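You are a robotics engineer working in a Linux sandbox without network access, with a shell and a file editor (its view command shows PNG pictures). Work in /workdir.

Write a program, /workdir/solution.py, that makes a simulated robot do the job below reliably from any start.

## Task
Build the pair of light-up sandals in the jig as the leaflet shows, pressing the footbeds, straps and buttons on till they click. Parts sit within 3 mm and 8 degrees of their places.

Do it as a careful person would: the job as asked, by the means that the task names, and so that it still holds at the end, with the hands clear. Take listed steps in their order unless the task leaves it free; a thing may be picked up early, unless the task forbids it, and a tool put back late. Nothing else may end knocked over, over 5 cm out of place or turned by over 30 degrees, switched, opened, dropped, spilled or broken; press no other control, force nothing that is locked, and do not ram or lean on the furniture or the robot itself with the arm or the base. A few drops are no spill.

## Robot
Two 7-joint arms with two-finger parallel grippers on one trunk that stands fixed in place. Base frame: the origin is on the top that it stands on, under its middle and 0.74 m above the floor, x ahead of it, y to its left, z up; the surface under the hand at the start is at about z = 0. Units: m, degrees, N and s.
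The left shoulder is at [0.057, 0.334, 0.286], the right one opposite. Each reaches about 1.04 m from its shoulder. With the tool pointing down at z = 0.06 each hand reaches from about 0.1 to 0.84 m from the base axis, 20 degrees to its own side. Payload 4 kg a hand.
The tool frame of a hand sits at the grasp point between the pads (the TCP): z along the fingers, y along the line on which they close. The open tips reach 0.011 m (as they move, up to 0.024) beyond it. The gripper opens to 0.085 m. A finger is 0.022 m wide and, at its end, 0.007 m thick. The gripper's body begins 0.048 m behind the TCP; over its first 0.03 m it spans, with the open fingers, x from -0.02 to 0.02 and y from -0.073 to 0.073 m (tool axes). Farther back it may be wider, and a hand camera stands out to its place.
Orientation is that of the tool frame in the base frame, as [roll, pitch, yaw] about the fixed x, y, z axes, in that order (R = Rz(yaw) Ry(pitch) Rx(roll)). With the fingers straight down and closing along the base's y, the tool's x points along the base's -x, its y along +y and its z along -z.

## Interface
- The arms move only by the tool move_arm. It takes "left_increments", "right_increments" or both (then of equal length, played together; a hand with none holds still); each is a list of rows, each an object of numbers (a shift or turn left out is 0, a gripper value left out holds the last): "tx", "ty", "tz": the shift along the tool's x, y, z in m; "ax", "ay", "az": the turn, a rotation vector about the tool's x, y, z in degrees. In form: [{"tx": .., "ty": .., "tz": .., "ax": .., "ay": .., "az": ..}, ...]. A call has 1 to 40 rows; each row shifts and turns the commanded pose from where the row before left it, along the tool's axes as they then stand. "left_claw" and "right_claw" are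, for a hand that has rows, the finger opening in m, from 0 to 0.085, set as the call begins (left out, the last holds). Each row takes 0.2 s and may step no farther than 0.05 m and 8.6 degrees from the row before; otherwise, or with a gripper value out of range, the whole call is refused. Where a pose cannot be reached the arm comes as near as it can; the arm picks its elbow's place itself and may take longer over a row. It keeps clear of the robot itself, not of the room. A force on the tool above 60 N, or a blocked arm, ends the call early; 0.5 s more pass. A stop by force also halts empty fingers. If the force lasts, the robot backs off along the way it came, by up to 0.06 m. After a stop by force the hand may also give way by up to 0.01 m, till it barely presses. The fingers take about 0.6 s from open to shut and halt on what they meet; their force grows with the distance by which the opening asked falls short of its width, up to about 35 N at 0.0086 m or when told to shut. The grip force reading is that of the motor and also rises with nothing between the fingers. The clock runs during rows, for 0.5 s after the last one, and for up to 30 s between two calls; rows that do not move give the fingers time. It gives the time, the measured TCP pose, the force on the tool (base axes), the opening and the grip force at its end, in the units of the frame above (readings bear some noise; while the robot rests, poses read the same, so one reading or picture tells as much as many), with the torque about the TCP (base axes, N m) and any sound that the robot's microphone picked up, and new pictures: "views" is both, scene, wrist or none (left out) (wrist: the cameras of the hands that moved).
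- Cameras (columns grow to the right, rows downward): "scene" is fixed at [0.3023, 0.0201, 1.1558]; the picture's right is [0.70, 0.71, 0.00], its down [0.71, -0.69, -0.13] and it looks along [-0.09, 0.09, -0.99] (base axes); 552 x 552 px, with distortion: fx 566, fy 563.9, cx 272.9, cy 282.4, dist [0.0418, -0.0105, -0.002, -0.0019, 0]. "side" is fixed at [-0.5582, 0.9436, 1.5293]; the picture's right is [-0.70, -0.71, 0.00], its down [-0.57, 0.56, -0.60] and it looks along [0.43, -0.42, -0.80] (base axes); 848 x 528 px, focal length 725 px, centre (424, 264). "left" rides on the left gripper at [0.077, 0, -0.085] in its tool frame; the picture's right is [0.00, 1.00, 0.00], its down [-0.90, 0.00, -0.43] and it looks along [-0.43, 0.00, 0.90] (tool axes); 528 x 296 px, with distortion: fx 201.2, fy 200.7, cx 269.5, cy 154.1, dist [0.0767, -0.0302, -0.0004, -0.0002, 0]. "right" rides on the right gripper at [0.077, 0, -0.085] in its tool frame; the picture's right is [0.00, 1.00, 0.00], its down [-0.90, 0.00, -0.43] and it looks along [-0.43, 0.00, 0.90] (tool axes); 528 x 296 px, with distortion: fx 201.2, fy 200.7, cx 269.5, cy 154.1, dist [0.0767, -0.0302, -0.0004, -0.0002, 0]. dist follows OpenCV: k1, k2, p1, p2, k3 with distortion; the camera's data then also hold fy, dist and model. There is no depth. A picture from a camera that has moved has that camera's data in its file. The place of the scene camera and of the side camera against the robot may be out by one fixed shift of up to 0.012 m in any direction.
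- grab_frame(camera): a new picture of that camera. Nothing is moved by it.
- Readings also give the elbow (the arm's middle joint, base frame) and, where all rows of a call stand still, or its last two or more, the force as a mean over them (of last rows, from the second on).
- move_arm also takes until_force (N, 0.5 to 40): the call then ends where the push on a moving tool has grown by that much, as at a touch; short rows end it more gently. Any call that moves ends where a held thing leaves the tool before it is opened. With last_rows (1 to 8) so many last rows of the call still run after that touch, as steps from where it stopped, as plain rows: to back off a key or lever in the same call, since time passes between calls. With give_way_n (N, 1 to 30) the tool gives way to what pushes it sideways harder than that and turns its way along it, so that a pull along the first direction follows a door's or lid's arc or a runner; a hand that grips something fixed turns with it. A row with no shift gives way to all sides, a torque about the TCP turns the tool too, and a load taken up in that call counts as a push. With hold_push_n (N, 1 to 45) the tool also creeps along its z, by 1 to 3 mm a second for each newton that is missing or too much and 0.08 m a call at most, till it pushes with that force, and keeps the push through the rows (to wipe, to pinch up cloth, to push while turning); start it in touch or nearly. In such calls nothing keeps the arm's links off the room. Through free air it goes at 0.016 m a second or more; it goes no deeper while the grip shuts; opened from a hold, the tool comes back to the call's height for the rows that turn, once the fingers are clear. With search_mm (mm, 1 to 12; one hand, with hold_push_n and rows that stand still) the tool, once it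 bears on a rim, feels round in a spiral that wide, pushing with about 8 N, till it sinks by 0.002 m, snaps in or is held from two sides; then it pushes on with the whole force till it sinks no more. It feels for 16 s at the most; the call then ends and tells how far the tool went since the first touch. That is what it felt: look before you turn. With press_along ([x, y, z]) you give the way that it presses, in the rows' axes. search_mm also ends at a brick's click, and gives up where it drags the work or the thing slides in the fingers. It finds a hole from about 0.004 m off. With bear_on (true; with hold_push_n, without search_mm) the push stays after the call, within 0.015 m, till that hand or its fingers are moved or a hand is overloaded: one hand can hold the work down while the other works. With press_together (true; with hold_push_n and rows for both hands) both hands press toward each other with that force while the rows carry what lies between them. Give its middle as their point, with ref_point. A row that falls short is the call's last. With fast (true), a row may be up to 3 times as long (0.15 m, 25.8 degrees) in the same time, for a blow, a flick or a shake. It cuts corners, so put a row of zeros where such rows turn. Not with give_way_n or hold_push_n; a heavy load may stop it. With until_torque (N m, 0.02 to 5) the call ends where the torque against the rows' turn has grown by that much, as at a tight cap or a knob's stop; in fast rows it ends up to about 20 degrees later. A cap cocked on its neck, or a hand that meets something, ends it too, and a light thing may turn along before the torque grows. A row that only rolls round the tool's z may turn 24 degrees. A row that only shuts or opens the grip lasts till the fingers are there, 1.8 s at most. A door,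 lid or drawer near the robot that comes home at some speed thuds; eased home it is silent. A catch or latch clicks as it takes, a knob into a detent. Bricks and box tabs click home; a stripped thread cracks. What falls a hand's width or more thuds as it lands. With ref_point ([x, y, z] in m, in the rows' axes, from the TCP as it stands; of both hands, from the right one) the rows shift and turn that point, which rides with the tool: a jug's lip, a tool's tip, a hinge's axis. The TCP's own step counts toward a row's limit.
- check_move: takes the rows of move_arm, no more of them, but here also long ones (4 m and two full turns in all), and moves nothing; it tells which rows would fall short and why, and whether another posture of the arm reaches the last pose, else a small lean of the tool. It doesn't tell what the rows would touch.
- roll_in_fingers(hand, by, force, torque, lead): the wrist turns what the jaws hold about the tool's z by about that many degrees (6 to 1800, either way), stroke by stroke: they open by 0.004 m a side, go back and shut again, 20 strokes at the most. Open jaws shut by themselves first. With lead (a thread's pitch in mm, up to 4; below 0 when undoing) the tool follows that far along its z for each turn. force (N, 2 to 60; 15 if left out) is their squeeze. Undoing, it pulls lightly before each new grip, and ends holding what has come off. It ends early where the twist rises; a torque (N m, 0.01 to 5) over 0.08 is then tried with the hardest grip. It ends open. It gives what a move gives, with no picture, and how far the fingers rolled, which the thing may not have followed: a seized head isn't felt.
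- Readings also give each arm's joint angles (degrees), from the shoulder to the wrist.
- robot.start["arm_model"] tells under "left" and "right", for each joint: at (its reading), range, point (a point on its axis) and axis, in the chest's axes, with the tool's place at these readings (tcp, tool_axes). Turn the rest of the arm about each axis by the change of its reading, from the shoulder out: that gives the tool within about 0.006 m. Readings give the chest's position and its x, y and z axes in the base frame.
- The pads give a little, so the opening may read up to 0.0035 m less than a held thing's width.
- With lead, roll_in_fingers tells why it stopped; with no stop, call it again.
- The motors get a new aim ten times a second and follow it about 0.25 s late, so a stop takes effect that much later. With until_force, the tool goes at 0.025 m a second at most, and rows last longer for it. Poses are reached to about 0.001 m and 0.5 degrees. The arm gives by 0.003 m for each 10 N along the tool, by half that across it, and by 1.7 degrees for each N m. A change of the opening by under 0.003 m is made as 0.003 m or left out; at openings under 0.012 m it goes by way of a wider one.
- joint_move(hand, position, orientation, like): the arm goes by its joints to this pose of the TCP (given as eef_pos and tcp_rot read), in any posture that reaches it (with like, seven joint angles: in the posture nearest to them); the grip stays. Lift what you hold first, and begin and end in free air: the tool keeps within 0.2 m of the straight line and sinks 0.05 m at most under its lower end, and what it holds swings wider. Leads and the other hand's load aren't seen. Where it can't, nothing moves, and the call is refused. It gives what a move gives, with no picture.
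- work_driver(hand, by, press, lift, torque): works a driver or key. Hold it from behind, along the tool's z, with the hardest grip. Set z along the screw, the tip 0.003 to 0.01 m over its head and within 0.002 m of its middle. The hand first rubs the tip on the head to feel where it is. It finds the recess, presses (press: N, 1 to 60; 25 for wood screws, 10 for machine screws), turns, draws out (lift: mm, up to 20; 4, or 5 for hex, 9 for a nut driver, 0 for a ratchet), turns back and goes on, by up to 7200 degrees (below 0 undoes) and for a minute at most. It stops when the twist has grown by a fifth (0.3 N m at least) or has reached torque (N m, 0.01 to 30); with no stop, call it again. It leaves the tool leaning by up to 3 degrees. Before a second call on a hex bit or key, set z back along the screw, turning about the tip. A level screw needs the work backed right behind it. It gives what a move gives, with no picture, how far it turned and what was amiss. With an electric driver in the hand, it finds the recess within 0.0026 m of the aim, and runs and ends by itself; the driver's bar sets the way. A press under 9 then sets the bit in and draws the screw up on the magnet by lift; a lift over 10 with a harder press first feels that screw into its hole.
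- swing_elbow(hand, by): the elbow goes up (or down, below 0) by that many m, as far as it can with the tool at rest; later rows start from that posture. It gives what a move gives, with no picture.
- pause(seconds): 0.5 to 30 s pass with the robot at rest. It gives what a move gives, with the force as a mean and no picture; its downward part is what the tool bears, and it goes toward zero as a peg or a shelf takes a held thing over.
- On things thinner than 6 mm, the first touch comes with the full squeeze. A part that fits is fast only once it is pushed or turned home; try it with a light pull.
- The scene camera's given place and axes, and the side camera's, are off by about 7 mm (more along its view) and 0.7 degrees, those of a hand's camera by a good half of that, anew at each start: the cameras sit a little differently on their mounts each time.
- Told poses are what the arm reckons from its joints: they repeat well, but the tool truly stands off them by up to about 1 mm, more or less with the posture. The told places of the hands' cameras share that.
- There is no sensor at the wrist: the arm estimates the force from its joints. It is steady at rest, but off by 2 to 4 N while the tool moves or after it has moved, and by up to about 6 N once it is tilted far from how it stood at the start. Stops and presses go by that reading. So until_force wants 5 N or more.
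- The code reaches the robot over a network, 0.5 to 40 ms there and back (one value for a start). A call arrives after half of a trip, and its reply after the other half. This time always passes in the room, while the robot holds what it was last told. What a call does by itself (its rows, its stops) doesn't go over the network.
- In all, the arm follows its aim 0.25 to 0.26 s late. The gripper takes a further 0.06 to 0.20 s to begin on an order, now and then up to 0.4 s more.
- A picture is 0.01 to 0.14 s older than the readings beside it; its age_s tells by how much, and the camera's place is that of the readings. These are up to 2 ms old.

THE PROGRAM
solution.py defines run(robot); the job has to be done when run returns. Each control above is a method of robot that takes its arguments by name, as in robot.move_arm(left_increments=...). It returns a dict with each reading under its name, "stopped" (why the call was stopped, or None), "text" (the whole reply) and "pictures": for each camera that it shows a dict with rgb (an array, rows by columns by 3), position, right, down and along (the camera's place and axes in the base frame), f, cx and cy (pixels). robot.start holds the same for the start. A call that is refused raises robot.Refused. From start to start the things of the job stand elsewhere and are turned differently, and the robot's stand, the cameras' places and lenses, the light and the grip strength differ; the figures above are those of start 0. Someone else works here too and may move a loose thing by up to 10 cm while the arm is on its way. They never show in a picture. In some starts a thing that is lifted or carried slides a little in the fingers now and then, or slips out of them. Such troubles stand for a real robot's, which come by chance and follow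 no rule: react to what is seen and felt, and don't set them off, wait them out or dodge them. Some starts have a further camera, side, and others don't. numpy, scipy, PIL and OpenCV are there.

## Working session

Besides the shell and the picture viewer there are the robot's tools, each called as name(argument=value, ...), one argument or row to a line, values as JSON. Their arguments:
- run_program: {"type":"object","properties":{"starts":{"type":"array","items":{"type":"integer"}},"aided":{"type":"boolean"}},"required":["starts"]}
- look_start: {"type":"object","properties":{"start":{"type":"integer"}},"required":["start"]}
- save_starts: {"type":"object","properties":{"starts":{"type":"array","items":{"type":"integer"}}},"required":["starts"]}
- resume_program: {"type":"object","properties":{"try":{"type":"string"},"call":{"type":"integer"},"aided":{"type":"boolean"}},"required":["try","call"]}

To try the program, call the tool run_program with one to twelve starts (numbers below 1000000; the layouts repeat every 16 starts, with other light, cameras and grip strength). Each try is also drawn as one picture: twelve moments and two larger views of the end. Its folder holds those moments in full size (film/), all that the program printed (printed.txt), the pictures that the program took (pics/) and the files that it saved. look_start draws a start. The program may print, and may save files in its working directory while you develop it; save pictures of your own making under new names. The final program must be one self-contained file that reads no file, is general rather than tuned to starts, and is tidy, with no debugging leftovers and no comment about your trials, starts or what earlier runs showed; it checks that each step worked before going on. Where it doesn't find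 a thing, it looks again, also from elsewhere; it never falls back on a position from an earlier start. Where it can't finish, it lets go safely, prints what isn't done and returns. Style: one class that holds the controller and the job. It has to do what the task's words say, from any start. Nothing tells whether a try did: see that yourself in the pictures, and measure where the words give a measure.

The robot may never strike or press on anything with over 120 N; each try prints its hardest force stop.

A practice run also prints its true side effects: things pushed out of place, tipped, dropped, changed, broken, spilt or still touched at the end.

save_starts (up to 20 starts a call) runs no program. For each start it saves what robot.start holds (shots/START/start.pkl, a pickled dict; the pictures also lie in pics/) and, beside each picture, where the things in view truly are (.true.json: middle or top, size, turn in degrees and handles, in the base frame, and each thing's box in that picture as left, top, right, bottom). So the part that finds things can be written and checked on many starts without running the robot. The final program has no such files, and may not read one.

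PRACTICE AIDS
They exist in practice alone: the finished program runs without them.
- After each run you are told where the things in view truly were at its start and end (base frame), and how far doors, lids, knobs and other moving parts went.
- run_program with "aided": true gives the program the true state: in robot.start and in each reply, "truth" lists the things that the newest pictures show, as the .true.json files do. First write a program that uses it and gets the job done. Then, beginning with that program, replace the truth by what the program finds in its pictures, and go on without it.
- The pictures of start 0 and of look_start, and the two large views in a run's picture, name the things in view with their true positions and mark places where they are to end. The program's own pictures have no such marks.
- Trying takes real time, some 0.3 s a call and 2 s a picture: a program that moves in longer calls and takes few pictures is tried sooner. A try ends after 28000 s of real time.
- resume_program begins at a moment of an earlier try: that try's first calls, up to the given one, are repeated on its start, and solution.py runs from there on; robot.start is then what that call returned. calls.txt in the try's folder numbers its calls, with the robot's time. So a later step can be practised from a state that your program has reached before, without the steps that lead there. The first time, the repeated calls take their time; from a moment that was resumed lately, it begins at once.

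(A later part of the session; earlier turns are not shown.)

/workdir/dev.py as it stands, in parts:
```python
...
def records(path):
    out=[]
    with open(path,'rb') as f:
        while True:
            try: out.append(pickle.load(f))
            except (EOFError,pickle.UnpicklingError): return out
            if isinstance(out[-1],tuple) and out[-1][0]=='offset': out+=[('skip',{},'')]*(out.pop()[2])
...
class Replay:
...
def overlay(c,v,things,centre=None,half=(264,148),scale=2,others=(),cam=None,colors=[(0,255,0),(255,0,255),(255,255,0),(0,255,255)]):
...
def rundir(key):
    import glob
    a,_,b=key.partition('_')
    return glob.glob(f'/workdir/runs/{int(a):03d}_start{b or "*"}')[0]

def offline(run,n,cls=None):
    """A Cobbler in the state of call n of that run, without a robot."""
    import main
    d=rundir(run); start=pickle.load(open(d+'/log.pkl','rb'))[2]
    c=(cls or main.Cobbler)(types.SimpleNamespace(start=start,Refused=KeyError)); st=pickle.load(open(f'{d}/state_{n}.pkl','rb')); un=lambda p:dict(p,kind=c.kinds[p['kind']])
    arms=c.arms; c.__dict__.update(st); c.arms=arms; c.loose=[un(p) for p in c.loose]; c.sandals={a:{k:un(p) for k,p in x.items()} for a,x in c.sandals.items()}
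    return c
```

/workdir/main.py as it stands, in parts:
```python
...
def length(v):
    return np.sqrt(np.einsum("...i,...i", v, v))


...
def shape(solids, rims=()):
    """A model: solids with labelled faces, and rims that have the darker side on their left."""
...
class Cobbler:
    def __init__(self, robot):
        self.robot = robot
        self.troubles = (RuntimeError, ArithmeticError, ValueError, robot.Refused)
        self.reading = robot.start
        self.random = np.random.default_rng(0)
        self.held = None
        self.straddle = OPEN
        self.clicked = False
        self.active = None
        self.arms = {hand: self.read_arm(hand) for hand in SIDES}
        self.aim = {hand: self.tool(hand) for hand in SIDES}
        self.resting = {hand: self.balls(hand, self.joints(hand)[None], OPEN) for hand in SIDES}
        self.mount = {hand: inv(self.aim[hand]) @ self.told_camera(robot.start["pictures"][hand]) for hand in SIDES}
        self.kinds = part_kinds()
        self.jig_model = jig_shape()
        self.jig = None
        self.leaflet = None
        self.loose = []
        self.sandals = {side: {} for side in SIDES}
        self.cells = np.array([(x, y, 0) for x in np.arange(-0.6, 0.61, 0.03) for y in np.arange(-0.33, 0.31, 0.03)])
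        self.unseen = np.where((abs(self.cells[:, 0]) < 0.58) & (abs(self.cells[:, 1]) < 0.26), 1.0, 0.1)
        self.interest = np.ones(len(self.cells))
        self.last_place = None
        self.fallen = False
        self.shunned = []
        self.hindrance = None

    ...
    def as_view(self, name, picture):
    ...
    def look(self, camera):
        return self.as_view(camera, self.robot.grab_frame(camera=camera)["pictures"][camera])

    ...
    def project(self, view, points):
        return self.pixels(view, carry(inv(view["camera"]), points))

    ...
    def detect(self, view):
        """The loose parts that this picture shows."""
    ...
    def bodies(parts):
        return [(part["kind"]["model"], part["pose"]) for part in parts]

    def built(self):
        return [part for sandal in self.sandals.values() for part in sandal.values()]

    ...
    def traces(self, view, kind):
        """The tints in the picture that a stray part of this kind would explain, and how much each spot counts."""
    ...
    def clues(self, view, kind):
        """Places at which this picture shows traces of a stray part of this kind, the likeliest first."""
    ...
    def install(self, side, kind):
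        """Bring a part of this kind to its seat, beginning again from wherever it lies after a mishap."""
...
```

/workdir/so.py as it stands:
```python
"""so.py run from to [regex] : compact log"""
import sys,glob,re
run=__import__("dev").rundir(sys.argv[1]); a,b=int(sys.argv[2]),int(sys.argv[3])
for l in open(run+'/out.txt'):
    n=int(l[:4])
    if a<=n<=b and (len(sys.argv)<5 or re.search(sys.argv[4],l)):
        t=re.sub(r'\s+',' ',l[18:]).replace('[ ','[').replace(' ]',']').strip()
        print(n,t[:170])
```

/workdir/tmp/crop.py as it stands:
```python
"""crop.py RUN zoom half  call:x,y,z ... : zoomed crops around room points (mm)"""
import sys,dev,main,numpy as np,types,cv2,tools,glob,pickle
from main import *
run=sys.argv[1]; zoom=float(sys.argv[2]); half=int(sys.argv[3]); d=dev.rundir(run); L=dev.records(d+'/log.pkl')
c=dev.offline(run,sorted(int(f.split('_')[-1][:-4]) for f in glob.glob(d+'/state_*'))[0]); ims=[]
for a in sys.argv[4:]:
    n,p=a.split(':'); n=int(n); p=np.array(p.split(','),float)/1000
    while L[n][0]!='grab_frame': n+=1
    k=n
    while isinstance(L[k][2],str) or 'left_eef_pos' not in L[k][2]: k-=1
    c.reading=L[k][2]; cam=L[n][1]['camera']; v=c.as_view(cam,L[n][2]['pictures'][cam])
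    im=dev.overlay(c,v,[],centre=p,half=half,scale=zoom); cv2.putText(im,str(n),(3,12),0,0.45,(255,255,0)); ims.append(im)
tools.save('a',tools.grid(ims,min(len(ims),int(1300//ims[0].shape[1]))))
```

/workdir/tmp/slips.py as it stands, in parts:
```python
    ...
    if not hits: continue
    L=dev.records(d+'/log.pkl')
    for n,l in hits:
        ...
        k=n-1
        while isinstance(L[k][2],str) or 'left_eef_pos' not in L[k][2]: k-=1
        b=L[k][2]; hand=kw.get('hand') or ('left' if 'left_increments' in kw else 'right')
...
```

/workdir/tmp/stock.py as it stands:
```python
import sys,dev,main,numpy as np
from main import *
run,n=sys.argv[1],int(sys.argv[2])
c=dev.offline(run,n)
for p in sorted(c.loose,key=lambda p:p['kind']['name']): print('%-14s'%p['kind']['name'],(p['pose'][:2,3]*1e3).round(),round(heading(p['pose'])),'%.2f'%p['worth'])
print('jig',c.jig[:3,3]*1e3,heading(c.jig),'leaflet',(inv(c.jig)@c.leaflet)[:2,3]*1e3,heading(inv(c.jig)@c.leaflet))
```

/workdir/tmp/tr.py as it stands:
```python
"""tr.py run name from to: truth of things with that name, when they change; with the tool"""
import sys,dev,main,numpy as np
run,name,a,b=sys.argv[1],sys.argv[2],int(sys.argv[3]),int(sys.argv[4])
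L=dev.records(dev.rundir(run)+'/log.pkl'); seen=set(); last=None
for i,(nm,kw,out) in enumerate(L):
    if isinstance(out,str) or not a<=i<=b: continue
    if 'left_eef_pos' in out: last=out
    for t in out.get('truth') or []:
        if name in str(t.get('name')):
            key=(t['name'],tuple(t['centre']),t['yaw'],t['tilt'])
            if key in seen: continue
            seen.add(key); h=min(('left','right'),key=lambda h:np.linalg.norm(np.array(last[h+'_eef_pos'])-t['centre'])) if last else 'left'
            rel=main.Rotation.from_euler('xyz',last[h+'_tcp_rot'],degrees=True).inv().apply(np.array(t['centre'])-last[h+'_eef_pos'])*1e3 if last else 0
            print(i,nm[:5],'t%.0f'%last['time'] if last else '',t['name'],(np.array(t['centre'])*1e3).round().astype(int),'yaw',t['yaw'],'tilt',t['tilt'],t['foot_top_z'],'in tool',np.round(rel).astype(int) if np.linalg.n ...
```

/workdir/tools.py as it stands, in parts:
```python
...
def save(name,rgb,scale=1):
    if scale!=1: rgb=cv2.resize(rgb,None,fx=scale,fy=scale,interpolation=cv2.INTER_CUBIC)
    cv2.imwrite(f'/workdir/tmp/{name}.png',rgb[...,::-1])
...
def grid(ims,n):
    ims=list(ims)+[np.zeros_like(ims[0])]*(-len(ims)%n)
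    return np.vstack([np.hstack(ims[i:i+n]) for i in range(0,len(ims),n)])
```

View /workdir/tmp/a.png

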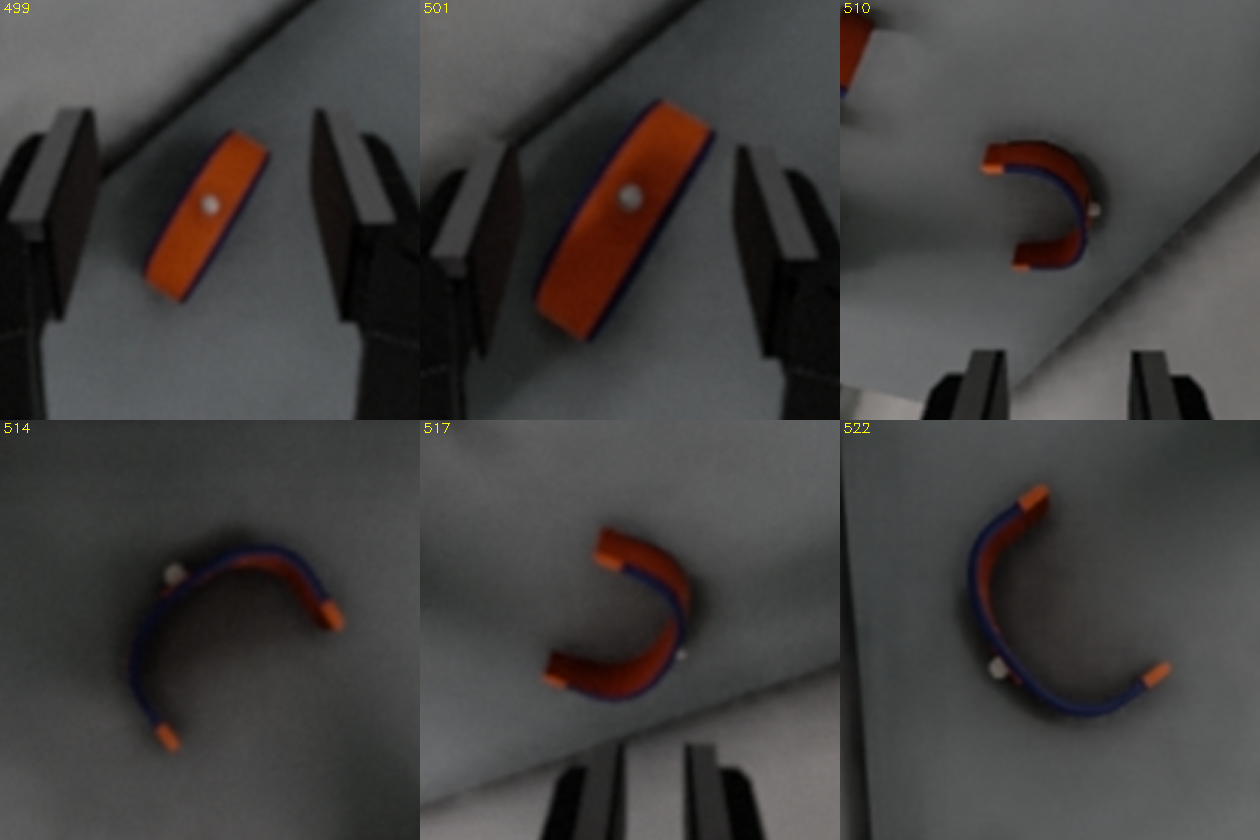

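```bash
cd /workdir && ./py tmp/crop.py 20_45 3 70 899:374,-147,5 901:374,-147,5 903:374,-147,5 910:374,-147,5 913:374,-147,5 916:374,-147,5; ./py tmp/stock.py 20_45 898; ls runs/020_start45 | head -30 | tr '\n' ' '; ./py tmp/tr.py 20_45 "round" 0 920 | head -20
```

```text
flower button  [ 434. -533.] 39 0.52
flower button  [451. 108.] 68 0.54
round button   [ 374. -147.] 0 0.47
jig [276.04 -31.64  -0.18] -91.0361946062934 leaflet [ 13.3  237.85] 1.1462105621734886
calls.txt film film.png fits.pkl log.pkl out.txt pics printed.txt solution.py state_169.pkl state_218.pkl state_248.pkl state_29.pkl state_296.pkl state_325.pkl state_354.pkl state_462.pkl state_492.pkl state_534.pkl state_63.pkl state_725.pkl state_758.pkl state_790.pkl state_822.pkl state_854.pkl state_898.pkl state_97.pkl 0 start t0 round button [ 28 229   5] yaw -51.0 tilt 0 [0.0, 0.011] in tool -  
862 move_ t1340 round button [ 28 228   5] yaw -51.0 tilt 0 [0.0, 0.011] in tool [ 0 -1 22]  
864 move_ t1342 round button [ 28 229  15] yaw -51.0 tilt 0 [0.01, 0.02] in tool [ 0  0 22]  
865 move_ t1345 round button [ 28 229 118] yaw -51.0 tilt 0 [0.113, 0.123] in tool [-1  0 22]  
866 joint t1350 round button [181 177 150] yaw -101.0 tilt 5 [0.144, 0.156] in tool [-1  0 22]  
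867 joint t1352 round button [367 180 116] yaw -111.0 tilt 0 [0.111, 0.121] in tool [-1  0 22]  
869 move_ t1355 round button [367 180  31] yaw -111.0 tilt 0 [0.025, 0.036] in tool [ 0 -1 22]  
870 move_ t1358 round button [368 180   5] yaw -111.0 tilt 0 [0.0, 0.011] in tool [-1 -1 23] stopped in row 11 (right hand): the force on the t 
880 move_ t1373 round button [368 181   5] yaw -111.0 tilt 0 [0.0, 0.011] in tool [ 0  0 22]  
882 move_ t1376 round button [368 180  16] yaw -111.0 tilt 0 [0.011, 0.021] in tool [ 0  0 21]  
883 move_ t1378 round button [367 180 118] yaw -111.0 tilt 0 [0.112, 0.123] in tool [ 0 -1 21]  
885 joint t1381 round button [273  25 116] yaw -111.0 tilt 0 [0.11, 0.121] in tool [ 0  0 21]  
887 move_ t1383 round button [273  23  91] yaw -111.0 tilt 0 [0.086, 0.096] in tool [ 0  0 21]  
889 move_ t1384 round button [273  22  86] yaw -112.0 tilt 0 [0.081, 0.092] in tool [ 0  0 22]  
890 move_ t1384 round button [273  22  85] yaw -112.0 tilt 0 [0.08, 0.09] in tool [ 0 -1 21]  
891 move_ t1385 round button [273  22  84] yaw -112.0 tilt 0 [0.079, 0.089] in tool [ 0 -1 21]  
892 move_ t1386 round button [273  22  82] yaw -112.0 tilt 0 [0.076, 0.087] in tool [ 0  0 21]  
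893 move_ t1387 round button [274  23  81] yaw -112.0 tilt 0 [0.076, 0.086] in tool [ 0  1 22]  
895 move_ t1388 round button [273  23  80] yaw -112.0 tilt 0 [0.075, 0.085] in tool [ 1  0 21]  snap
```

View /workdir/tmp/a.png

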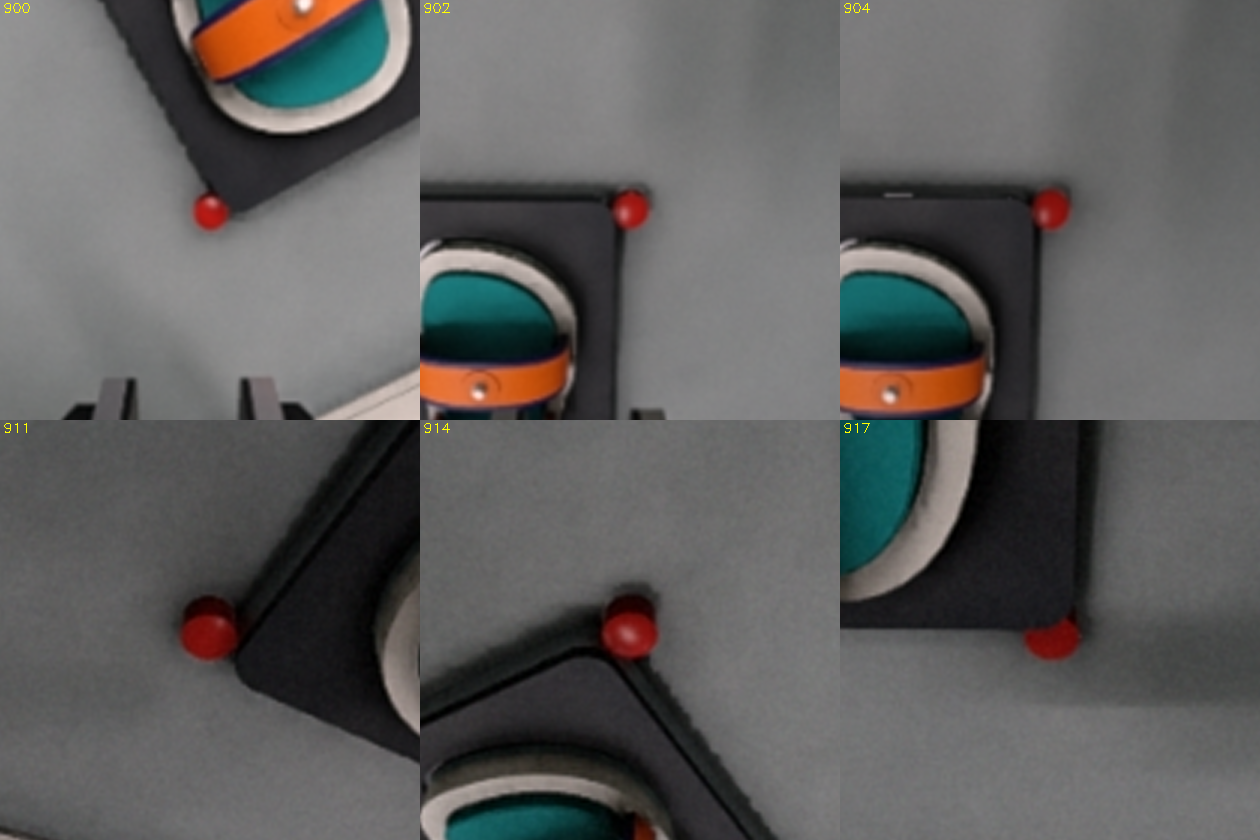

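```bash
cd /workdir && ./py tmp/stock.py 20_45 29 | grep -i "round\|jig"; ./py tmp/stock.py 19_29 $(ls runs/019_start29 | grep state | sed 's/[^0-9]//g' | sort -n | head -1) | grep -i "round\|jig"; cat > tmp/ov.py <<'EOF'
"""ov.py RUN state zoom half x,y,z calls...: overlay of the known things"""
import sys,dev,main,numpy as np,cv2,tools
from main import *
run,n,zoom,half=sys.argv[1],int(sys.argv[2]),float(sys.argv[3]),int(sys.argv[4]); P=np.array(sys.argv[5].split(','),float)/1000
c=dev.offline(run,n); L=dev.records(dev.rundir(run)+'/log.pkl'); ims=[]
for a in map(int,sys.argv[6:]):
    while L[a][0]!='grab_frame': a+=1
    k=a
    while isinstance(L[k][2],str) or 'left_eef_pos' not in L[k][2]: k-=1
    c.reading=L[k][2]; cam=L[a][1]['camera']; v=c.as_view(cam,L[a][2]['pictures'][cam])
    im=dev.overlay(c,v,[(c.jig_model['plate'],c.jig)]+c.bodies(c.loose+c.built()),centre=P,half=half,scale=zoom); cv2.putText(im,str(a),(3,12),0,0.45,(255,255,0)); ims.append(im)
tools.save('a',tools.grid(ims,min(len(ims),int(1300//ims[0].shape[1]))))
EOF
./py tmp/ov.py 20_45 898 3 70 374,-147,5 899 901 903 910 913 916
```

```text
round button   [ 374. -147.] 0 0.11
round button   [ 28. 227.] 0 0.32
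jig [275.58 -29.7   -0.03] -89.8899857118428 leaflet [ 20. 238.] -7.340236761942814e-18
round button   [ 27. 228.] 0 0.54
round button   [ 374. -147.] 0 0.30
jig [275.82 -30.26  -0.06] -90.00465879584301 leaflet [ 24.98 230.87] 2.0
```

View /workdir/tmp/a.png

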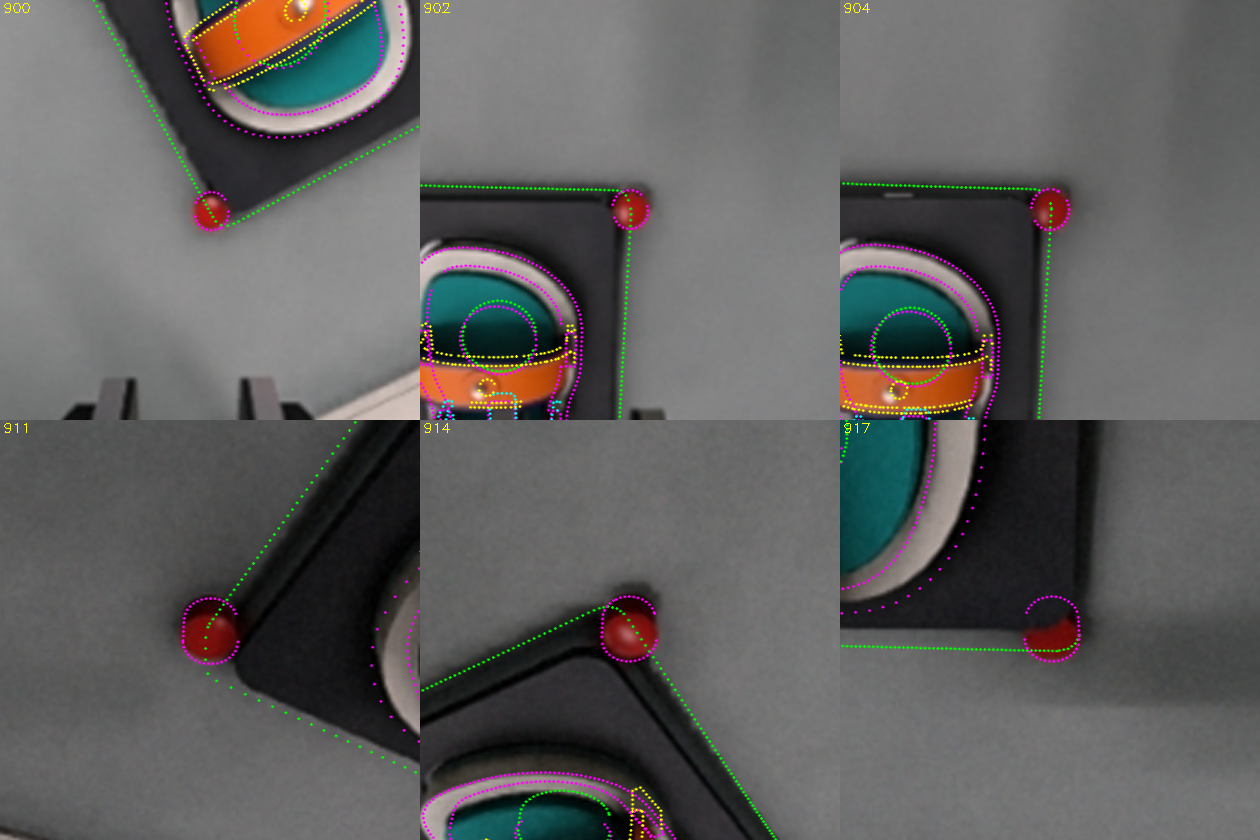

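```bash
cd /workdir && python3 so.py 20_45 534 575 | cut -c1-150; ./py tmp/tr.py 20_45 "toe strap" 534 580 | tail -22; ./py tmp/tr.py 20_45 "right outsole" 500 580 | tail -3;  ./py tmp/tr.py 20_45 "right footbed" 480 580 | tail -3
```

```text
534 rise r z133.1 err [0.5 -0.2 -0.16] F [1.6, 0.7, -0.5] w0.0 g 24.7
534 > install ==== right toe strap
535 let_go r z133.0 err [0.4 -0.2 -0.26] F [1.6, 0.7, -0.5] w30.0 g 0.1
535 > pick [461.03 -332.32] 154 worth 0.32
535 > travel right [461.03 -332.32 164.84] yaw -26 lean 0
537 hover r z164.5 err [0.07 -0.18 -0.34] F [-0.5, 0.3, -0.5] w30.0 g 0.0
539 pick r z88.5 err [-0.18 0.26 0.06] F [0.4, 0.8, 0.3] w30.0 g 0.1
540 fit look_closely q0.57 d [0.52 -0.35 0.] [0. -0. 0.04] at [461.17 -331.82 0.] 154.2
541 pick r z88.8 err [0.23 -0.38 0.36] F [0.5, 0.8, 0.2] w30.0 g 0.0
542 pick r z54.9 err [0.03 -0.18 0.06] F [1.1, 0.6, 0.1] w30.0 g 0.2
543 grasp r z55.6 err [0.03 -0.28 0.76] F [0.9, 0.7, 1.4] w16.8 g 13.3
544 grasp r z55.6 err [0.03 -0.28 0.76] F [0.8, 0.6, 1.4] w16.8 g 13.9
545 pick r z65.3 err [0.23 -0.48 0.46] F [0.6, 0.7, -0.3] w16.8 g 14.0
546 rise r z167.0 err [-0.37 0.22 0.28] F [-0.3, 0.2, -0.2] w16.8 g 13.9
547 fit see_load q0.50 d [-3.76 -0.01 -0.02] [0. 0.05 0.21] at [464.09 -333.08 111.38] 154.3
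547 > place
547 > travel right [316.48 -86.24 165.62] yaw 90 lean 0
549 fit see_load q0.57 d [-0.21 -0.01 -0.01] [0. 0.02 0.05] at [316.29 -82.49 110.38] -89.8
549 fit see_support q0.97 d [-0.57 -0.85 -0.05] [0. -0. 0.] at [276.19 -82.33 10.42] -89.7
550 place r z92.1 err [0.27 -0.64 0.15] F [0.2, -0.2, 0.3] w22.2 g 30.9
551 fit see_load q0.64 d [0.07 -0. -0.02] [0. -0.01 -0.05] at [315.98 -82.66 36.66] -89.9
551 fit see_support q0.99 d [0.45 -0.19 -0.09] [0.01 0. -0.01] at [276.01 -82.78 10.33] -89.7
551 > enter home z 73.7
552 enter r z87.0 err [-0.14 -0.24 -0.09] F [1.1, 0.4, -0.5] w22.2 g 30.9
553 sink r z85.7 err [0.09 -0.39 0.1] F [0.1, -0.6, -0.1] w22.2 g 30.9
554 sink r z84.3 err [0.19 -0.64 0.19] F [0.1, -0.5, -0.1] w22.2 g 31.2
555 sink r z83.5 err [0.29 -0.64 0.87] F [-0.8, -0.2, 2.5] w22.2 g 31.2
556 sink r z83.1 err [0.1 -0.34 1.96] F [-0.7, -1.2, 5.4] w22.2 g 30.5
557 enter r z85.3 err [0.2 -0.44 0.16] F [1.0, 0.3, 0.7] w22.2 g 30.3
558 enter r z87.4 err [0.16 -0.74 0.32] F [0.5, -0.3, -1.0] w22.2 g 30.5
559 sink r z85.4 err [-0.03 -0.79 0.05] F [-0.1, -0.8, 2.0] w22.2 g 30.5
560 sink r z84.4 err [-0. -0.72 0.78] F [0.7, -2.6, 1.5] w22.2 g 30.7
561 sink r z83.2 err [-0.33 -0.69 1.32] F [0.9, -2.2, 2.3] w22.2 g 30.6
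562 sink r z82.0 err [0.28 -0.2 1.85] F [-1.3, -0.6, 6.1] w22.2 g 30.4
563 sink r z81.5 err [0.35 0.3 3.08] F [-0.4, -1.0, 6.0] w22.2 g 31.3
564 enter r z82.6 err [0.05 0.1 0.18] F [1.0, -0.5, 0.2] w22.2 g 31.3
565 enter r z86.9 err [-0.24 0.16 -0.19] F [0.9, 1.7, -0.3] w22.2 g 30.5
566 sink r z86.0 err [0. -0.15 0.64] F [1.6, 2.4, 0.4] w22.2 g 30.8
567 sink r z84.1 err [0.08 -0.2 0.48] F [1.2, 1.3, 0.6] w22.2 g 30.9
568 sink r z82.7 err [-0.04 -0.08 0.81] F [0.4, 2.4, 1.7] w22.2 g 30.7
569 sink r z82.5 err [-0.07 0.24 2.34] F [0.4, 1.7, 4.4] w22.2 g 30.8
570 enter r z84.2 err [-0.37 -0.16 0.04] F [1.1, 1.1, -0.8] w22.2 g 30.9
571 enter r z87.7 err [-0.22 -0.1 0.61] F [-0.9, 0.9, -1.2] w22.2 g 30.6
572 sink r z85.6 err [-0.25 -0.09 0.25] F [0.2, 1.3, -0.8] w22.2 g 30.6
573 sink r z83.7 err [-0.52 -0.21 0.08] F [0.4, 0.5, -0.1] w22.2 g 30.9
574 sink r z82.5 err [-0.11 -0.09 0.62] F [-0.1, -0.2, 0.6] w22.2 g 31.1
575 sink r z82.2 err [0.05 0.15 2.05] F [-0.4, -0.4, 4.5] w22.2 g 31.5
555 move_ t956 toe strap [316 -84  47] yaw 90.0 tilt 5 [0.02, 0.075] in tool [ 2  0 36]  
556 move_ t956 toe strap [316 -84  47] yaw 90.0 tilt 4 [0.019, 0.074] in tool [ 2  1 36]  
559 move_ t958 toe strap [315 -84  49] yaw 90.0 tilt 4 [0.022, 0.077] in tool [ 2  0 36]  
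560 move_ t959 toe strap [315 -83  48] yaw 90.0 tilt 4 [0.021, 0.075] in tool [ 3  0 36]  
561 move_ t960 toe strap [315 -83  47] yaw 90.0 tilt 4 [0.02, 0.074] in tool [ 3  0 36]  
562 move_ t960 toe strap [316 -83  46] yaw 90.0 tilt 3 [0.019, 0.073] in tool [ 2  0 36]  
563 move_ t961 toe strap [316 -83  45] yaw 90.0 tilt 3 [0.019, 0.072] in tool [ 2  0 36]  
564 move_ t962 toe strap [315 -83  46] yaw 90.0 tilt 3 [0.02, 0.073] in tool [ 2  0 37]  
565 move_ t963 toe strap [315 -85  51] yaw 90.0 tilt 3 [0.024, 0.077] in tool [ 2  0 36]  
566 move_ t963 toe strap [316 -86  50] yaw 90.0 tilt 3 [0.023, 0.076] in tool [ 1  1 36]  
567 move_ t964 toe strap [316 -86  48] yaw 90.0 tilt 3 [0.021, 0.074] in tool [ 1  1 36]  
568 move_ t965 toe strap [315 -85  46] yaw 90.0 tilt 3 [0.02, 0.073] in tool [ 2  0 37]  
570 move_ t966 toe strap [315 -86  48] yaw 90.0 tilt 3 [0.021, 0.074] in tool [ 1  0 36]  
571 move_ t967 toe strap [316 -84  51] yaw 90.0 tilt 3 [0.025, 0.078] in tool [ 2  0 37]  
572 move_ t968 toe strap [316 -84  49] yaw 90.0 tilt 3 [0.023, 0.076] in tool [ 2  0 37]  
573 move_ t968 toe strap [316 -84  47] yaw 90.0 tilt 3 [0.021, 0.074] in tool [ 2  0 37]  
574 move_ t969 toe strap [316 -84  46] yaw 90.0 tilt 3 [0.02, 0.073] in tool [ 2  0 36]  
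575 move_ t970 toe strap [316 -84  46] yaw 90.0 tilt 2 [0.02, 0.072] in tool [ 2  0 36]  
576 move_ t970 toe strap [317 -84  48] yaw 90.0 tilt 3 [0.022, 0.075] in tool [ 2  0 36]  
577 move_ t971 toe strap [314 -85  51] yaw 90.0 tilt 3 [0.025, 0.077] in tool [ 2  0 36]  
578 move_ t972 toe strap [315 -85  50] yaw 90.0 tilt 3 [0.023, 0.076] in tool [ 2  0 36]  
579 move_ t973 toe strap [315 -85  48] yaw 90.0 tilt 3 [0.022, 0.074] in tool [ 2  0 36]  
570 move_ t966 right outsole [276 -84  20] yaw -91.0 tilt 2 [0.01, 0.031] in tool [  4 -39  64]  
571 move_ t967 right outsole [277 -83  19] yaw -90.0 tilt 0 [0.01, 0.028] in tool [  3 -39  69]  
578 move_ t972 right outsole [276 -84  19] yaw -90.0 tilt 0 [0.01, 0.028] in tool [  3 -39  67]  
570 move_ t966 right footbed [276 -84  30] yaw -90.0 tilt 2 [0.024, 0.036] in tool [  3 -39  54]  
571 move_ t967 right footbed [277 -83  29] yaw -90.0 tilt 0 [0.024, 0.034] in tool [  3 -39  59]  
578 move_ t972 right footbed [276 -84  29] yaw -90.0 tilt 0 [0.024, 0.034] in tool [  3 -39  57]  
```

```bash
cd /workdir && python3 so.py 20_41 545 600 "fit|install|pick \[|travel|enter home|grasp|set_aside|put_down" | cut -c1-150; ./py tmp/tr.py 20_41 "toe strap" 545 590 | tail -14
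```

```text
566 > install ==== left toe strap
567 > pick [430.31 92.] 86 worth 0.42
567 > travel left [430.31 92. 164.84] yaw 86 lean 0
572 fit look_closely q0.78 d [0.21 0.12 0.] [-0. -0. 0.03] at [429.39 90.31 0.] 85.3
575 grasp l z55.5 err [0.11 -0.01 0.66] F [-1.0, -1.4, 1.0] w16.8 g 13.4 {'stops so far': '1, the hardest at 60 N'}
576 grasp l z55.5 err [0.11 -0.01 0.66] F [-1.1, -1.3, 0.9] w16.8 g 13.9 {'stops so far': '1, the hardest at 60 N'}
579 fit see_load q0.58 d [-0.56 -0. 0.02] [0. 0.06 0.02] at [429.56 89.65 112.52] 85.3
579 > travel left [265.26 -125.49 165.48] yaw 90 lean 0
581 fit see_load q0.57 d [2.17 0.01 -0.] [-0. -0.02 0.05] at [265.31 -123.99 110.11] 89.6
581 fit see_support q0.98 d [0.99 -0. -0.05] [0. 0. 0.21] at [225.86 -126.91 10.31] -90.1
583 fit see_load q0.62 d [-0.26 0.01 -0.03] [-0. 0.09 0.04] at [265.29 -126.45 36.5] 90.1
583 fit see_support q0.99 d [0.01 -0.09 -0.09] [0.01 0. -0.07] at [225.77 -126.92 10.21] -90.1
583 > enter home z 73.4
545 move_ t1044 toe strap [429  91  25] yaw 85.0 tilt 0 [0.0, 0.05] in tool -  
545 move_ t1044 toe strap [ 382 -621   25] yaw 17.0 tilt 0 [0.0, 0.05] in tool -  
577 move_ t1084 toe strap [429  91  34] yaw 85.0 tilt 0 [0.009, 0.059] in tool [ 1  0 31]  
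578 move_ t1086 toe strap [429  91 137] yaw 85.0 tilt 0 [0.112, 0.162] in tool [ 1 -1 31]  
580 joint t1089 toe strap [ 265 -125  132] yaw 89.0 tilt 0 [0.107, 0.156] in tool [ 1  0 34]  
582 move_ t1091 toe strap [ 265 -127   58] yaw 90.0 tilt 0 [0.033, 0.083] in tool [ 1  0 34]  
584 move_ t1092 toe strap [ 265 -128   53] yaw 90.0 tilt 0 [0.028, 0.078] in tool [ 0  0 34]  
585 move_ t1093 toe strap [ 265 -128   52] yaw 89.0 tilt 0 [0.027, 0.077] in tool [ 0  0 34]  
586 move_ t1094 toe strap [ 265 -127   51] yaw 90.0 tilt 0 [0.026, 0.076] in tool [ 1  0 33]  
587 move_ t1094 toe strap [ 265 -128   48] yaw 90.0 tilt 0 [0.023, 0.073] in tool [ 0  0 34]  
588 move_ t1095 toe strap [ 264 -128   47] yaw 90.0 tilt 0 [0.022, 0.072] in tool [ 0 -1 34]  
589 move_ t1096 toe strap [ 265 -128   45] yaw 89.0 tilt 0 [0.02, 0.07] in tool [ 1  0 34]  
```

```bash
cd /workdir && python3 so.py 20_55 836 1125 "fit|install|pick \[|enter home|grasp|set_aside|put_down|NOTE|search" | cut -c1-140 | awk '!/search/ || ++n<6'; ./py tmp/tr.py 20_55 "flower" 836 1125 | awk 'NR<8 || NR%12==0'
```

```text
840 put_down r z53.4 err [0. 0. 0.] F [-0.9, 1.3, 0.5] w9.1 g 0.0 {'stopped': 'stopped in row 5 (right hand): the held thing left the tool; 
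840 NOTE flower button for the left sandal: it slipped out of the fingers
841 > search
843 > search
845 > search
847 > search
850 > search
902 > pick [168.97 -606.88] 7 worth 0.66
909 fit look_closely q0.97 d [0.17 -0.31 0.] [0. 0. 0.36] at [169.14 -606.8 -0.] 7.5
912 grasp r z27.1 err [-0.44 0.4 0.09] F [-0.4, 0.9, 3.3] w20.3 g 35.6
913 grasp r z27.1 err [-0.44 0.4 0.09] F [-0.3, 0.8, 3.4] w20.3 g 35.2
916 fit see_load q0.85 d [0.02 -0.06 0.] [0.04 0.02 -0.] at [169.09 -607.62 112.1] 7.6
919 fit see_load q0.24 d [-0.3 0.51 -0.] [-0.01 -0. -0.] at [264.83 -24.89 109.5] -149.2
919 fit see_support q0.57 d [1.9 -0.91 0.02] [-0. 0. -1.52] at [263.76 -26.34 18.14] -90.7
921 fit see_load q0.18 d [-0.2 0.36 -0.] [-0. -0. 0.] at [263.96 -26.55 74.9] -150.6
921 fit see_support q0.53 d [-0.01 0.04 0.04] [-0. 0. 0.08] at [263.8 -26.33 18.18] -90.6
921 > enter home z 89.6
930 > install ==== right flower button
939 > pick [363.1 228.49] 55 worth 0.20
947 fit look_closely q0.56 d [-0.05 0.2 -0.] [0. 0. 0.96] at [361.98 229.04 -0.] 41.8
950 grasp r z28.6 err [0.42 0.36 1.59] F [0.1, -0.4, 4.2] w15.1 g 26.1
951 grasp r z28.6 err [0.52 0.46 1.59] F [0.2, -0.3, 4.1] w15.1 g 26.0
954 fit see_load q0.38 d [-0.44 0.75 0.] [-0.07 -0.04 -0.] at [361.48 229.68 112.01] 41.6
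956 fit see_load q0.37 d [-0.04 0.07 0.01] [-0.11 -0.07 0.] at [262.27 -132.49 110.21] 29.9
956 fit see_support q0.66 d [0.15 4.12 0.04] [0. -0. -0.16] at [266.25 -133.05 18.34] -90.6
958 fit see_load q0.32 d [0.04 -0.05 0.01] [-0.01 -0.01 -0.] at [266.4 -133.35 75.12] 29.4
958 fit see_support q0.67 d [0.55 -0.06 0.04] [0. -0. -0.2] at [266.18 -133.6 18.39] -90.8
958 > enter home z 91.3
1053 NOTE flower button for the right sandal: it doesn't go into its seat
1054 > set_aside
1057 put_down r z53.6 err [-0.13 0.43 0.02] F [1.1, 0.3, 1.2] w14.8 g 26.4
1058 put_down r z28.6 err [0. 0. 0.] F [0.3, -0.4, 2.5] w14.8 g 25.9 {'stopped': "stopped in row 11 (right hand): the force on the tool chan
1123 NOTE the flower button for the right sandal couldn't be fitted
1125 NOTE not done: flower button of the right sandal
836 joint t1455 flower button [-74 174 288] yaw -16.0 tilt 14 [0.281, 0.296] in tool [ 2  0 22]  
837 joint t1457 flower button [292 184 219] yaw -76.0 tilt 11 [0.211, 0.227] in tool [ 2  0 22]  
838 joint t1460 flower button [342 223 115] yaw -61.0 tilt 0 [0.11, 0.12] in tool [ 3  0 21]  
840 move_ t1461 flower button [366 229   7] yaw -77.0 tilt 169 [0.0, 0.014] in tool [-15   6  52] stopped in row 5 (right hand): the held thing left 
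841 move_ t1464 flower button [364 228   5] yaw -78.0 tilt 180 [0.0, 0.01] in tool -  
950 move_ t1769 flower button [364 229   5] yaw -78.0 tilt 180 [0.0, 0.01] in tool [-2  0 24]  
952 move_ t1772 flower button [364 228  13] yaw -78.0 tilt 180 [0.008, 0.018] in tool [-2  0 24]  
960 move_ t1782 flower button [ 268 -134   74] yaw -91.0 tilt 180 [0.069, 0.079] in tool [-1  0 24]  
980 move_ t1796 flower button [ 269 -136   74] yaw -91.0 tilt 180 [0.069, 0.079] in tool [-2  0 24]  
999 move_ t1810 flower button [ 267 -132   76] yaw -92.0 tilt 180 [0.071, 0.081] in tool [-1  0 23]  
1013 move_ t1820 flower button [ 270 -133   75] yaw -92.0 tilt 180 [0.07, 0.08] in tool [-2  0 23]  
1027 move_ t1829 flower button [ 270 -135   73] yaw -92.0 tilt 179 [0.068, 0.078] in tool [-2  0 24]  
1043 move_ t1841 flower button [ 267 -137   75] yaw -92.0 tilt 179 [0.069, 0.08] in tool [-1  0 23]  
```

```bash
cd /workdir && python3 so.py 20_43 824 985 "fit|install|pick \[|enter home|grasp|set_aside|put_down|NOTE|search" | cut -c1-140 | awk '{printf "%s%s", $0, (/search/ ? "; " : "\n")}'; ./py tmp/tr.py 20_43 "flower" 820 985
```

```text
824 grasp l z27.3 err [-0.25 -0.45 0.34] F [-0.9, -0.5, -1.2] w20.4 g 32.8
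825 grasp l z27.3 err [-0.25 -0.45 0.34] F [-0.9, -0.4, -1.4] w20.4 g 33.0
827 > set_aside
828 NOTE flower button for the left sandal: it slipped out of the fingers
828 > search; 830 > search; 832 > search; 834 > search; 836 > search; 838 > search; 840 > search; 843 > search; 846 > search; 848 > search; 850 > search; 852 > search; 854 > search; 856 > search; 858 > search; 860 > search; 862 > search; 864 > search; 867 > search; 870 > search; 872 > search; 874 > search; 877 > search; 879 > search; 881 > search; 883 > search; 885 > search; 888 > search; 892 > search; 894 > search; 896 > pick [160.27 -490.79] 31 worth 0.56
902 fit look_closely q0.94 d [-0.44 0.68 -0.] [-0. -0. 0.2] at [159.79 -489.27 -0.] 31.5
905 grasp r z26.9 err [-0.51 0.03 -0.06] F [-0.1, 1.5, 1.9] w20.4 g 32.9
906 grasp r z26.9 err [-0.51 0.03 -0.06] F [-0.2, 1.5, 1.9] w20.4 g 33.0
908 NOTE flower button for the left sandal: it slipped out of the fingers
908 > search; 910 > search; 912 > search; 914 > search; 916 > search; 918 > search; 921 > search; 923 > search; 925 > search; 927 > search; 929 > search; 932 > search; 935 > search; 937 > search; 941 > search; 945 > search; 948 > search; 950 > search; 952 > search; 954 > search; 956 > search; 958 > search; 960 > search; 963 > search; 966 > search; 968 > search; 970 > search; 973 > search; 975 > search; 977 > search; 980 NOTE the flower button for the left sandal couldn't be fitted
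983 NOTE not done: flower button of the left sandal, flower button of the right sandal
820 move_ t1471 flower button [ 84 518   5] yaw -28.0 tilt 0 [0.0, 0.01] in tool [ 7  0 45]  
826 move_ t1477 flower button [ 84 518  15] yaw -28.0 tilt 0 [0.01, 0.02] in tool [ 3  0 22]  
827 move_ t1480 flower button [ 84 518 118] yaw -28.0 tilt 0 [0.113, 0.123] in tool [ 2  0 22]  
828 joint t1486 flower button [190 409   9] yaw -18.0 tilt 54 [-0.005, 0.023] in tool - stopped (left hand): the held thing left the tool; thud
829 joint t1487 flower button [196 410   5] yaw -7.0 tilt 0 [0.0, 0.01] in tool -  
```

```bash
cd /workdir && ls runs/020_start43 | grep state | sed 's/[^0-9]//g' | sort -n | tail -2; cat > tmp/clu.py <<'EOF'
"""clu.py RUN state kind x,y from to"""
import sys,dev,main,numpy as np,cv2,tools
from main import *
run,n,name=sys.argv[1],int(sys.argv[2]),sys.argv[3]; P=np.array(sys.argv[4].split(',')+[5],float)/1000; a,b=int(sys.argv[5]),int(sys.argv[6])
c=dev.offline(run,n); L=dev.records(dev.rundir(run)+'/log.pkl'); ims=[]; kind=c.kinds[name]; c.last_place=P*[1,1,0]
print([(p['pose'][:2,3]*1e3).round() for p in c.loose if p['kind'] is kind])
if len(sys.argv)>7: c.loose=[p for p in c.loose if not(p['kind'] is kind and length(p['pose'][:2,3]*1e3-np.array(sys.argv[7].split(','),float))<10)]
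for i,(nm,kw,out) in enumerate(L):
    if isinstance(out,str): continue
    if 'left_eef_pos' in out: c.reading=out
    if nm=='grab_frame' and a<=i<=b:
        v=c.as_view(kw['camera'],out['pictures'][kw['camera']]); at=c.project(v,P)
        if not (10<at[0]<518 and 10<at[1]<286): continue
        tint,w=c.traces(v,kind); x,y=at.round().astype(int); hsv=cv2.cvtColor(v['rgb'],cv2.COLOR_RGB2HSV)
        print(i,at.round(),'clues',[(p[:2]*1e3).round().tolist() for p in c.clues(v,kind)],'trace',length(tint)[y-8:y+9,x-8:x+9].sum().round(1),'hsv',hsv[y+3,x+3].round(2),'det',[(p['kind']['name'],(p['pose'][:2,3]*1e3).round().tolist()) for p in c.detect(v)])
        ims.append(dev.overlay(c,v,[],centre=P,half=40,scale=4)); cv2.putText(ims[-1],str(i),(4,16),0,0.6,(255,255,0),1)
tools.save('a',tools.grid(ims[:8],4))
EOF
./py tmp/clu.py 20_43 812 "flower button" 196,410 828 850
```

```text
770
814Traceback (most recent call last):
  File "/workdir/tmp/clu.py", line 5, in <module>
    c=dev.offline(run,n); L=dev.records(dev.rundir(run)+'/log.pkl'); ims=[]; kind=c.kinds[name]; c.last_place=P*[1,1,0]
  File "/workdir/dev.py", line 133, in offline
    c=(cls or main.Cobbler)(types.SimpleNamespace(start=start,Refused=KeyError)); st=pickle.load(open(f'{d}/state_{n}.pkl','rb')); un=lambda p:dict(p,kind=c.kinds[p['kind']])
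                                                                                                 ~~~~^^^^^^^^^^^^^^^^^^^^^^^^^^^
FileNotFoundError: [Errno 2] No such file or directory: '/workdir/runs/020_start43/state_812.pkl'
```

```bash
cd /workdir && ./py tmp/clu.py 20_43 814 "flower button" 196,410 828 850 84,518
```

```text
[array([ 85., 519.]), array([ 160., -489.])]
830 [275. 183.] clues [[201.0, 416.0]] trace 34.4 hsv [46.3   0.44 17.57] det []
832 [266. 110.] clues [[198.0, 409.0]] trace 182.6 hsv [ 44.68   0.61 236.47] det [('flower button', [196.0, 410.0])]
838 [ 73. 103.] clues [[201.0, 412.0]] trace 217.4 hsv [ 47.42   0.77 255.56] det [('flower button', [196.0, 411.0]), ('arch shank', [462.0, 92.0])]
843 [344. 127.] clues [[197.0, 413.0]] trace 188.8 hsv [ 45.01   0.62 228.72] det [('flower button', [196.0, 410.0])]
```

View /workdir/tmp/a.png

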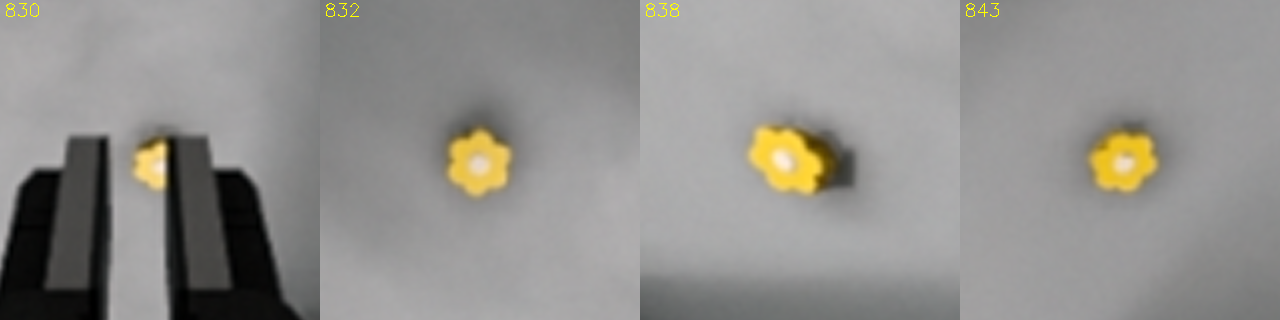

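```bash
cd /workdir && python3 so.py 20_43 826 845 | cut -c1-200; python3 so.py 20_43 906 916 | cut -c1-200; sed -n '828,836p' runs/020_start43/calls.txt | cut -c1-200
```

```text
826 pick l z36.7 err [-0.45 -0.65 -0.26] F [0.0, 0.7, -1.3] w20.4 g 32.9
827 rise l z139.7 err [-0.25 -0.05 0.07] F [-2.1, -1.5, -0.2] w20.4 g 32.4
827 > set_aside
827 > travel left [338.2 177.16 137.3] yaw -45 lean 14
828 NOTE flower button for the left sandal: it slipped out of the fingers
828 > search
828 > travel left [302.92 419.57 195.1] yaw 0 lean 0
830 > search
830 > travel left [183.79 420.59 195.08] yaw -60 lean 0
832 > search
832 > travel left [304.99 -31.3 195.39] yaw 30 lean 0
834 > search
834 > travel left [276.5 -32.3 195.39] yaw 90 lean 0
836 > search
836 > travel left [454.78 388.44 195.16] yaw 90 lean 0
838 > search
838 > travel left [274.63 -0.55 195.37] yaw 0 lean 0
840 > search
840 > travel left [152.79 508.08 195.02] yaw 30 lean 0
843 > search
843 > travel left [308.13 -59.56 195.41] yaw -150 lean 0
906 grasp r z26.9 err [-0.51 0.03 -0.06] F [-0.2, 1.5, 1.9] w20.4 g 33.0
907 pick r z37.0 err [-0.51 0.43 0.04] F [-1.1, 0.4, 0.7] w20.4 g 32.5
908 rise r z139.5 err [0. 0. 0.] F [0.2, 0.6, 0.3] w9.2 g 0.0 {'stopped': 'stopped in row 9 (right hand): the held thing left the tool; the commanded pose is now the measured
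908 NOTE flower button for the left sandal: it slipped out of the fingers
908 > search
908 > travel right [160.08 -481.04 195.65] yaw 180 lean 0
910 > search
910 > travel right [249.2 -479.16 195.67] yaw -120 lean 0
912 > search
912 > travel right [40.32 -541.53 195.67] yaw 180 lean 0
914 > search
914 > travel right [307.96 -388.68 195.63] yaw -90 lean 0
916 > search
916 > travel right [187.07 -540.04 195.7] yaw -30 lean 0
828 1485.6 s joint_move
829 1487.2 s joint_move
830 1487.2 s grab_frame
831 1492.1 s joint_move
832 1492.1 s grab_frame
833 1502.3 s joint_move
834 1502.3 s grab_frame
835 1506.5 s joint_move
836 1506.5 s grab_frame
```

```bash
cd /workdir && cat >> dev.py <<'EOF'

def replay(run,n,cls=None):
    """A Cobbler in the state of call n of that run, with a robot that repeats the run's replies from there."""
    c=offline(run,n,cls); r=Replay(rundir(run)+'/log.pkl'); r.n=n; c.robot=r; c.troubles=(RuntimeError,r.Refused)
    return c
EOF
cat > tmp/rp.py <<'EOF'
import dev,main,numpy as np
from main import *
class C(Cobbler):
    def clues(s,view,kind):
        r=Cobbler.clues(s,view,kind); print(s.robot.n,'clues',r,s.fallen,[(p['kind']['name'],(p['pose'][:2,3]*1e3).round().tolist()) for p in s.loose]); return r
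    def study(s,kind,place):
        print('study',place); return Cobbler.study(s,kind,place)
    def vantage(s,*a):
        v=Cobbler.vantage(s,*a); print('vantage',a[1:],v is not None); return v
c=dev.replay('20_43',814,C); c.robot.log=c.robot.log[:836]
try: c.install('left',c.kinds['flower button'])
except dev.End as e: print(e)
EOF
./py tmp/rp.py
```

```text
[1486 s] flower button for the left sandal: it slipped out of the fingers
vantage (array([ 0.3 ,  0.42, -0.  ]), 0.29, 176.95003939335578) True
830 clues [array([0.2 , 0.42, 0.01])] True [('arch shank', [461.0, -311.0]), ('arch shank', [96.0, 293.0]), ('flower button', [160.0, -489.0])]
study [0.2  0.42 0.01]
vantage (array([0.2 , 0.42, 0.01]), np.float64(0.188808), 13.837396279571745, -25) False
vantage (array([0.2 , 0.42, 0.01]), np.float64(0.188808), 133.83739627957175, -25) False
vantage (array([0.2 , 0.42, 0.01]), np.float64(0.188808), 253.83739627957175, -25) False
vantage (array([ 0.18,  0.42, -0.  ]), 0.29, 109.01219411775696) True
832 clues [array([0.2 , 0.41, 0.01])] True [('arch shank', [461.0, -311.0]), ('arch shank', [96.0, 293.0]), ('flower button', [160.0, -489.0])]
study [0.2  0.41 0.01]
vantage (array([0.2 , 0.41, 0.01]), np.float64(0.188808), 47.4482977234038, -25) False
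vantage (array([0.2 , 0.41, 0.01]), np.float64(0.188808), 167.4482977234038, -25) False
vantage (array([0.2 , 0.41, 0.01]), np.float64(0.188808), 287.4482977234038, -25) False
vantage (array([ 0.31, -0.03, -0.  ]), 0.29, -161.05660732052243) True
834 clues [] True [('arch shank', [461.0, -311.0]), ('arch shank', [96.0, 293.0]), ('flower button', [160.0, -489.0])]
call 836: grab_frame
```

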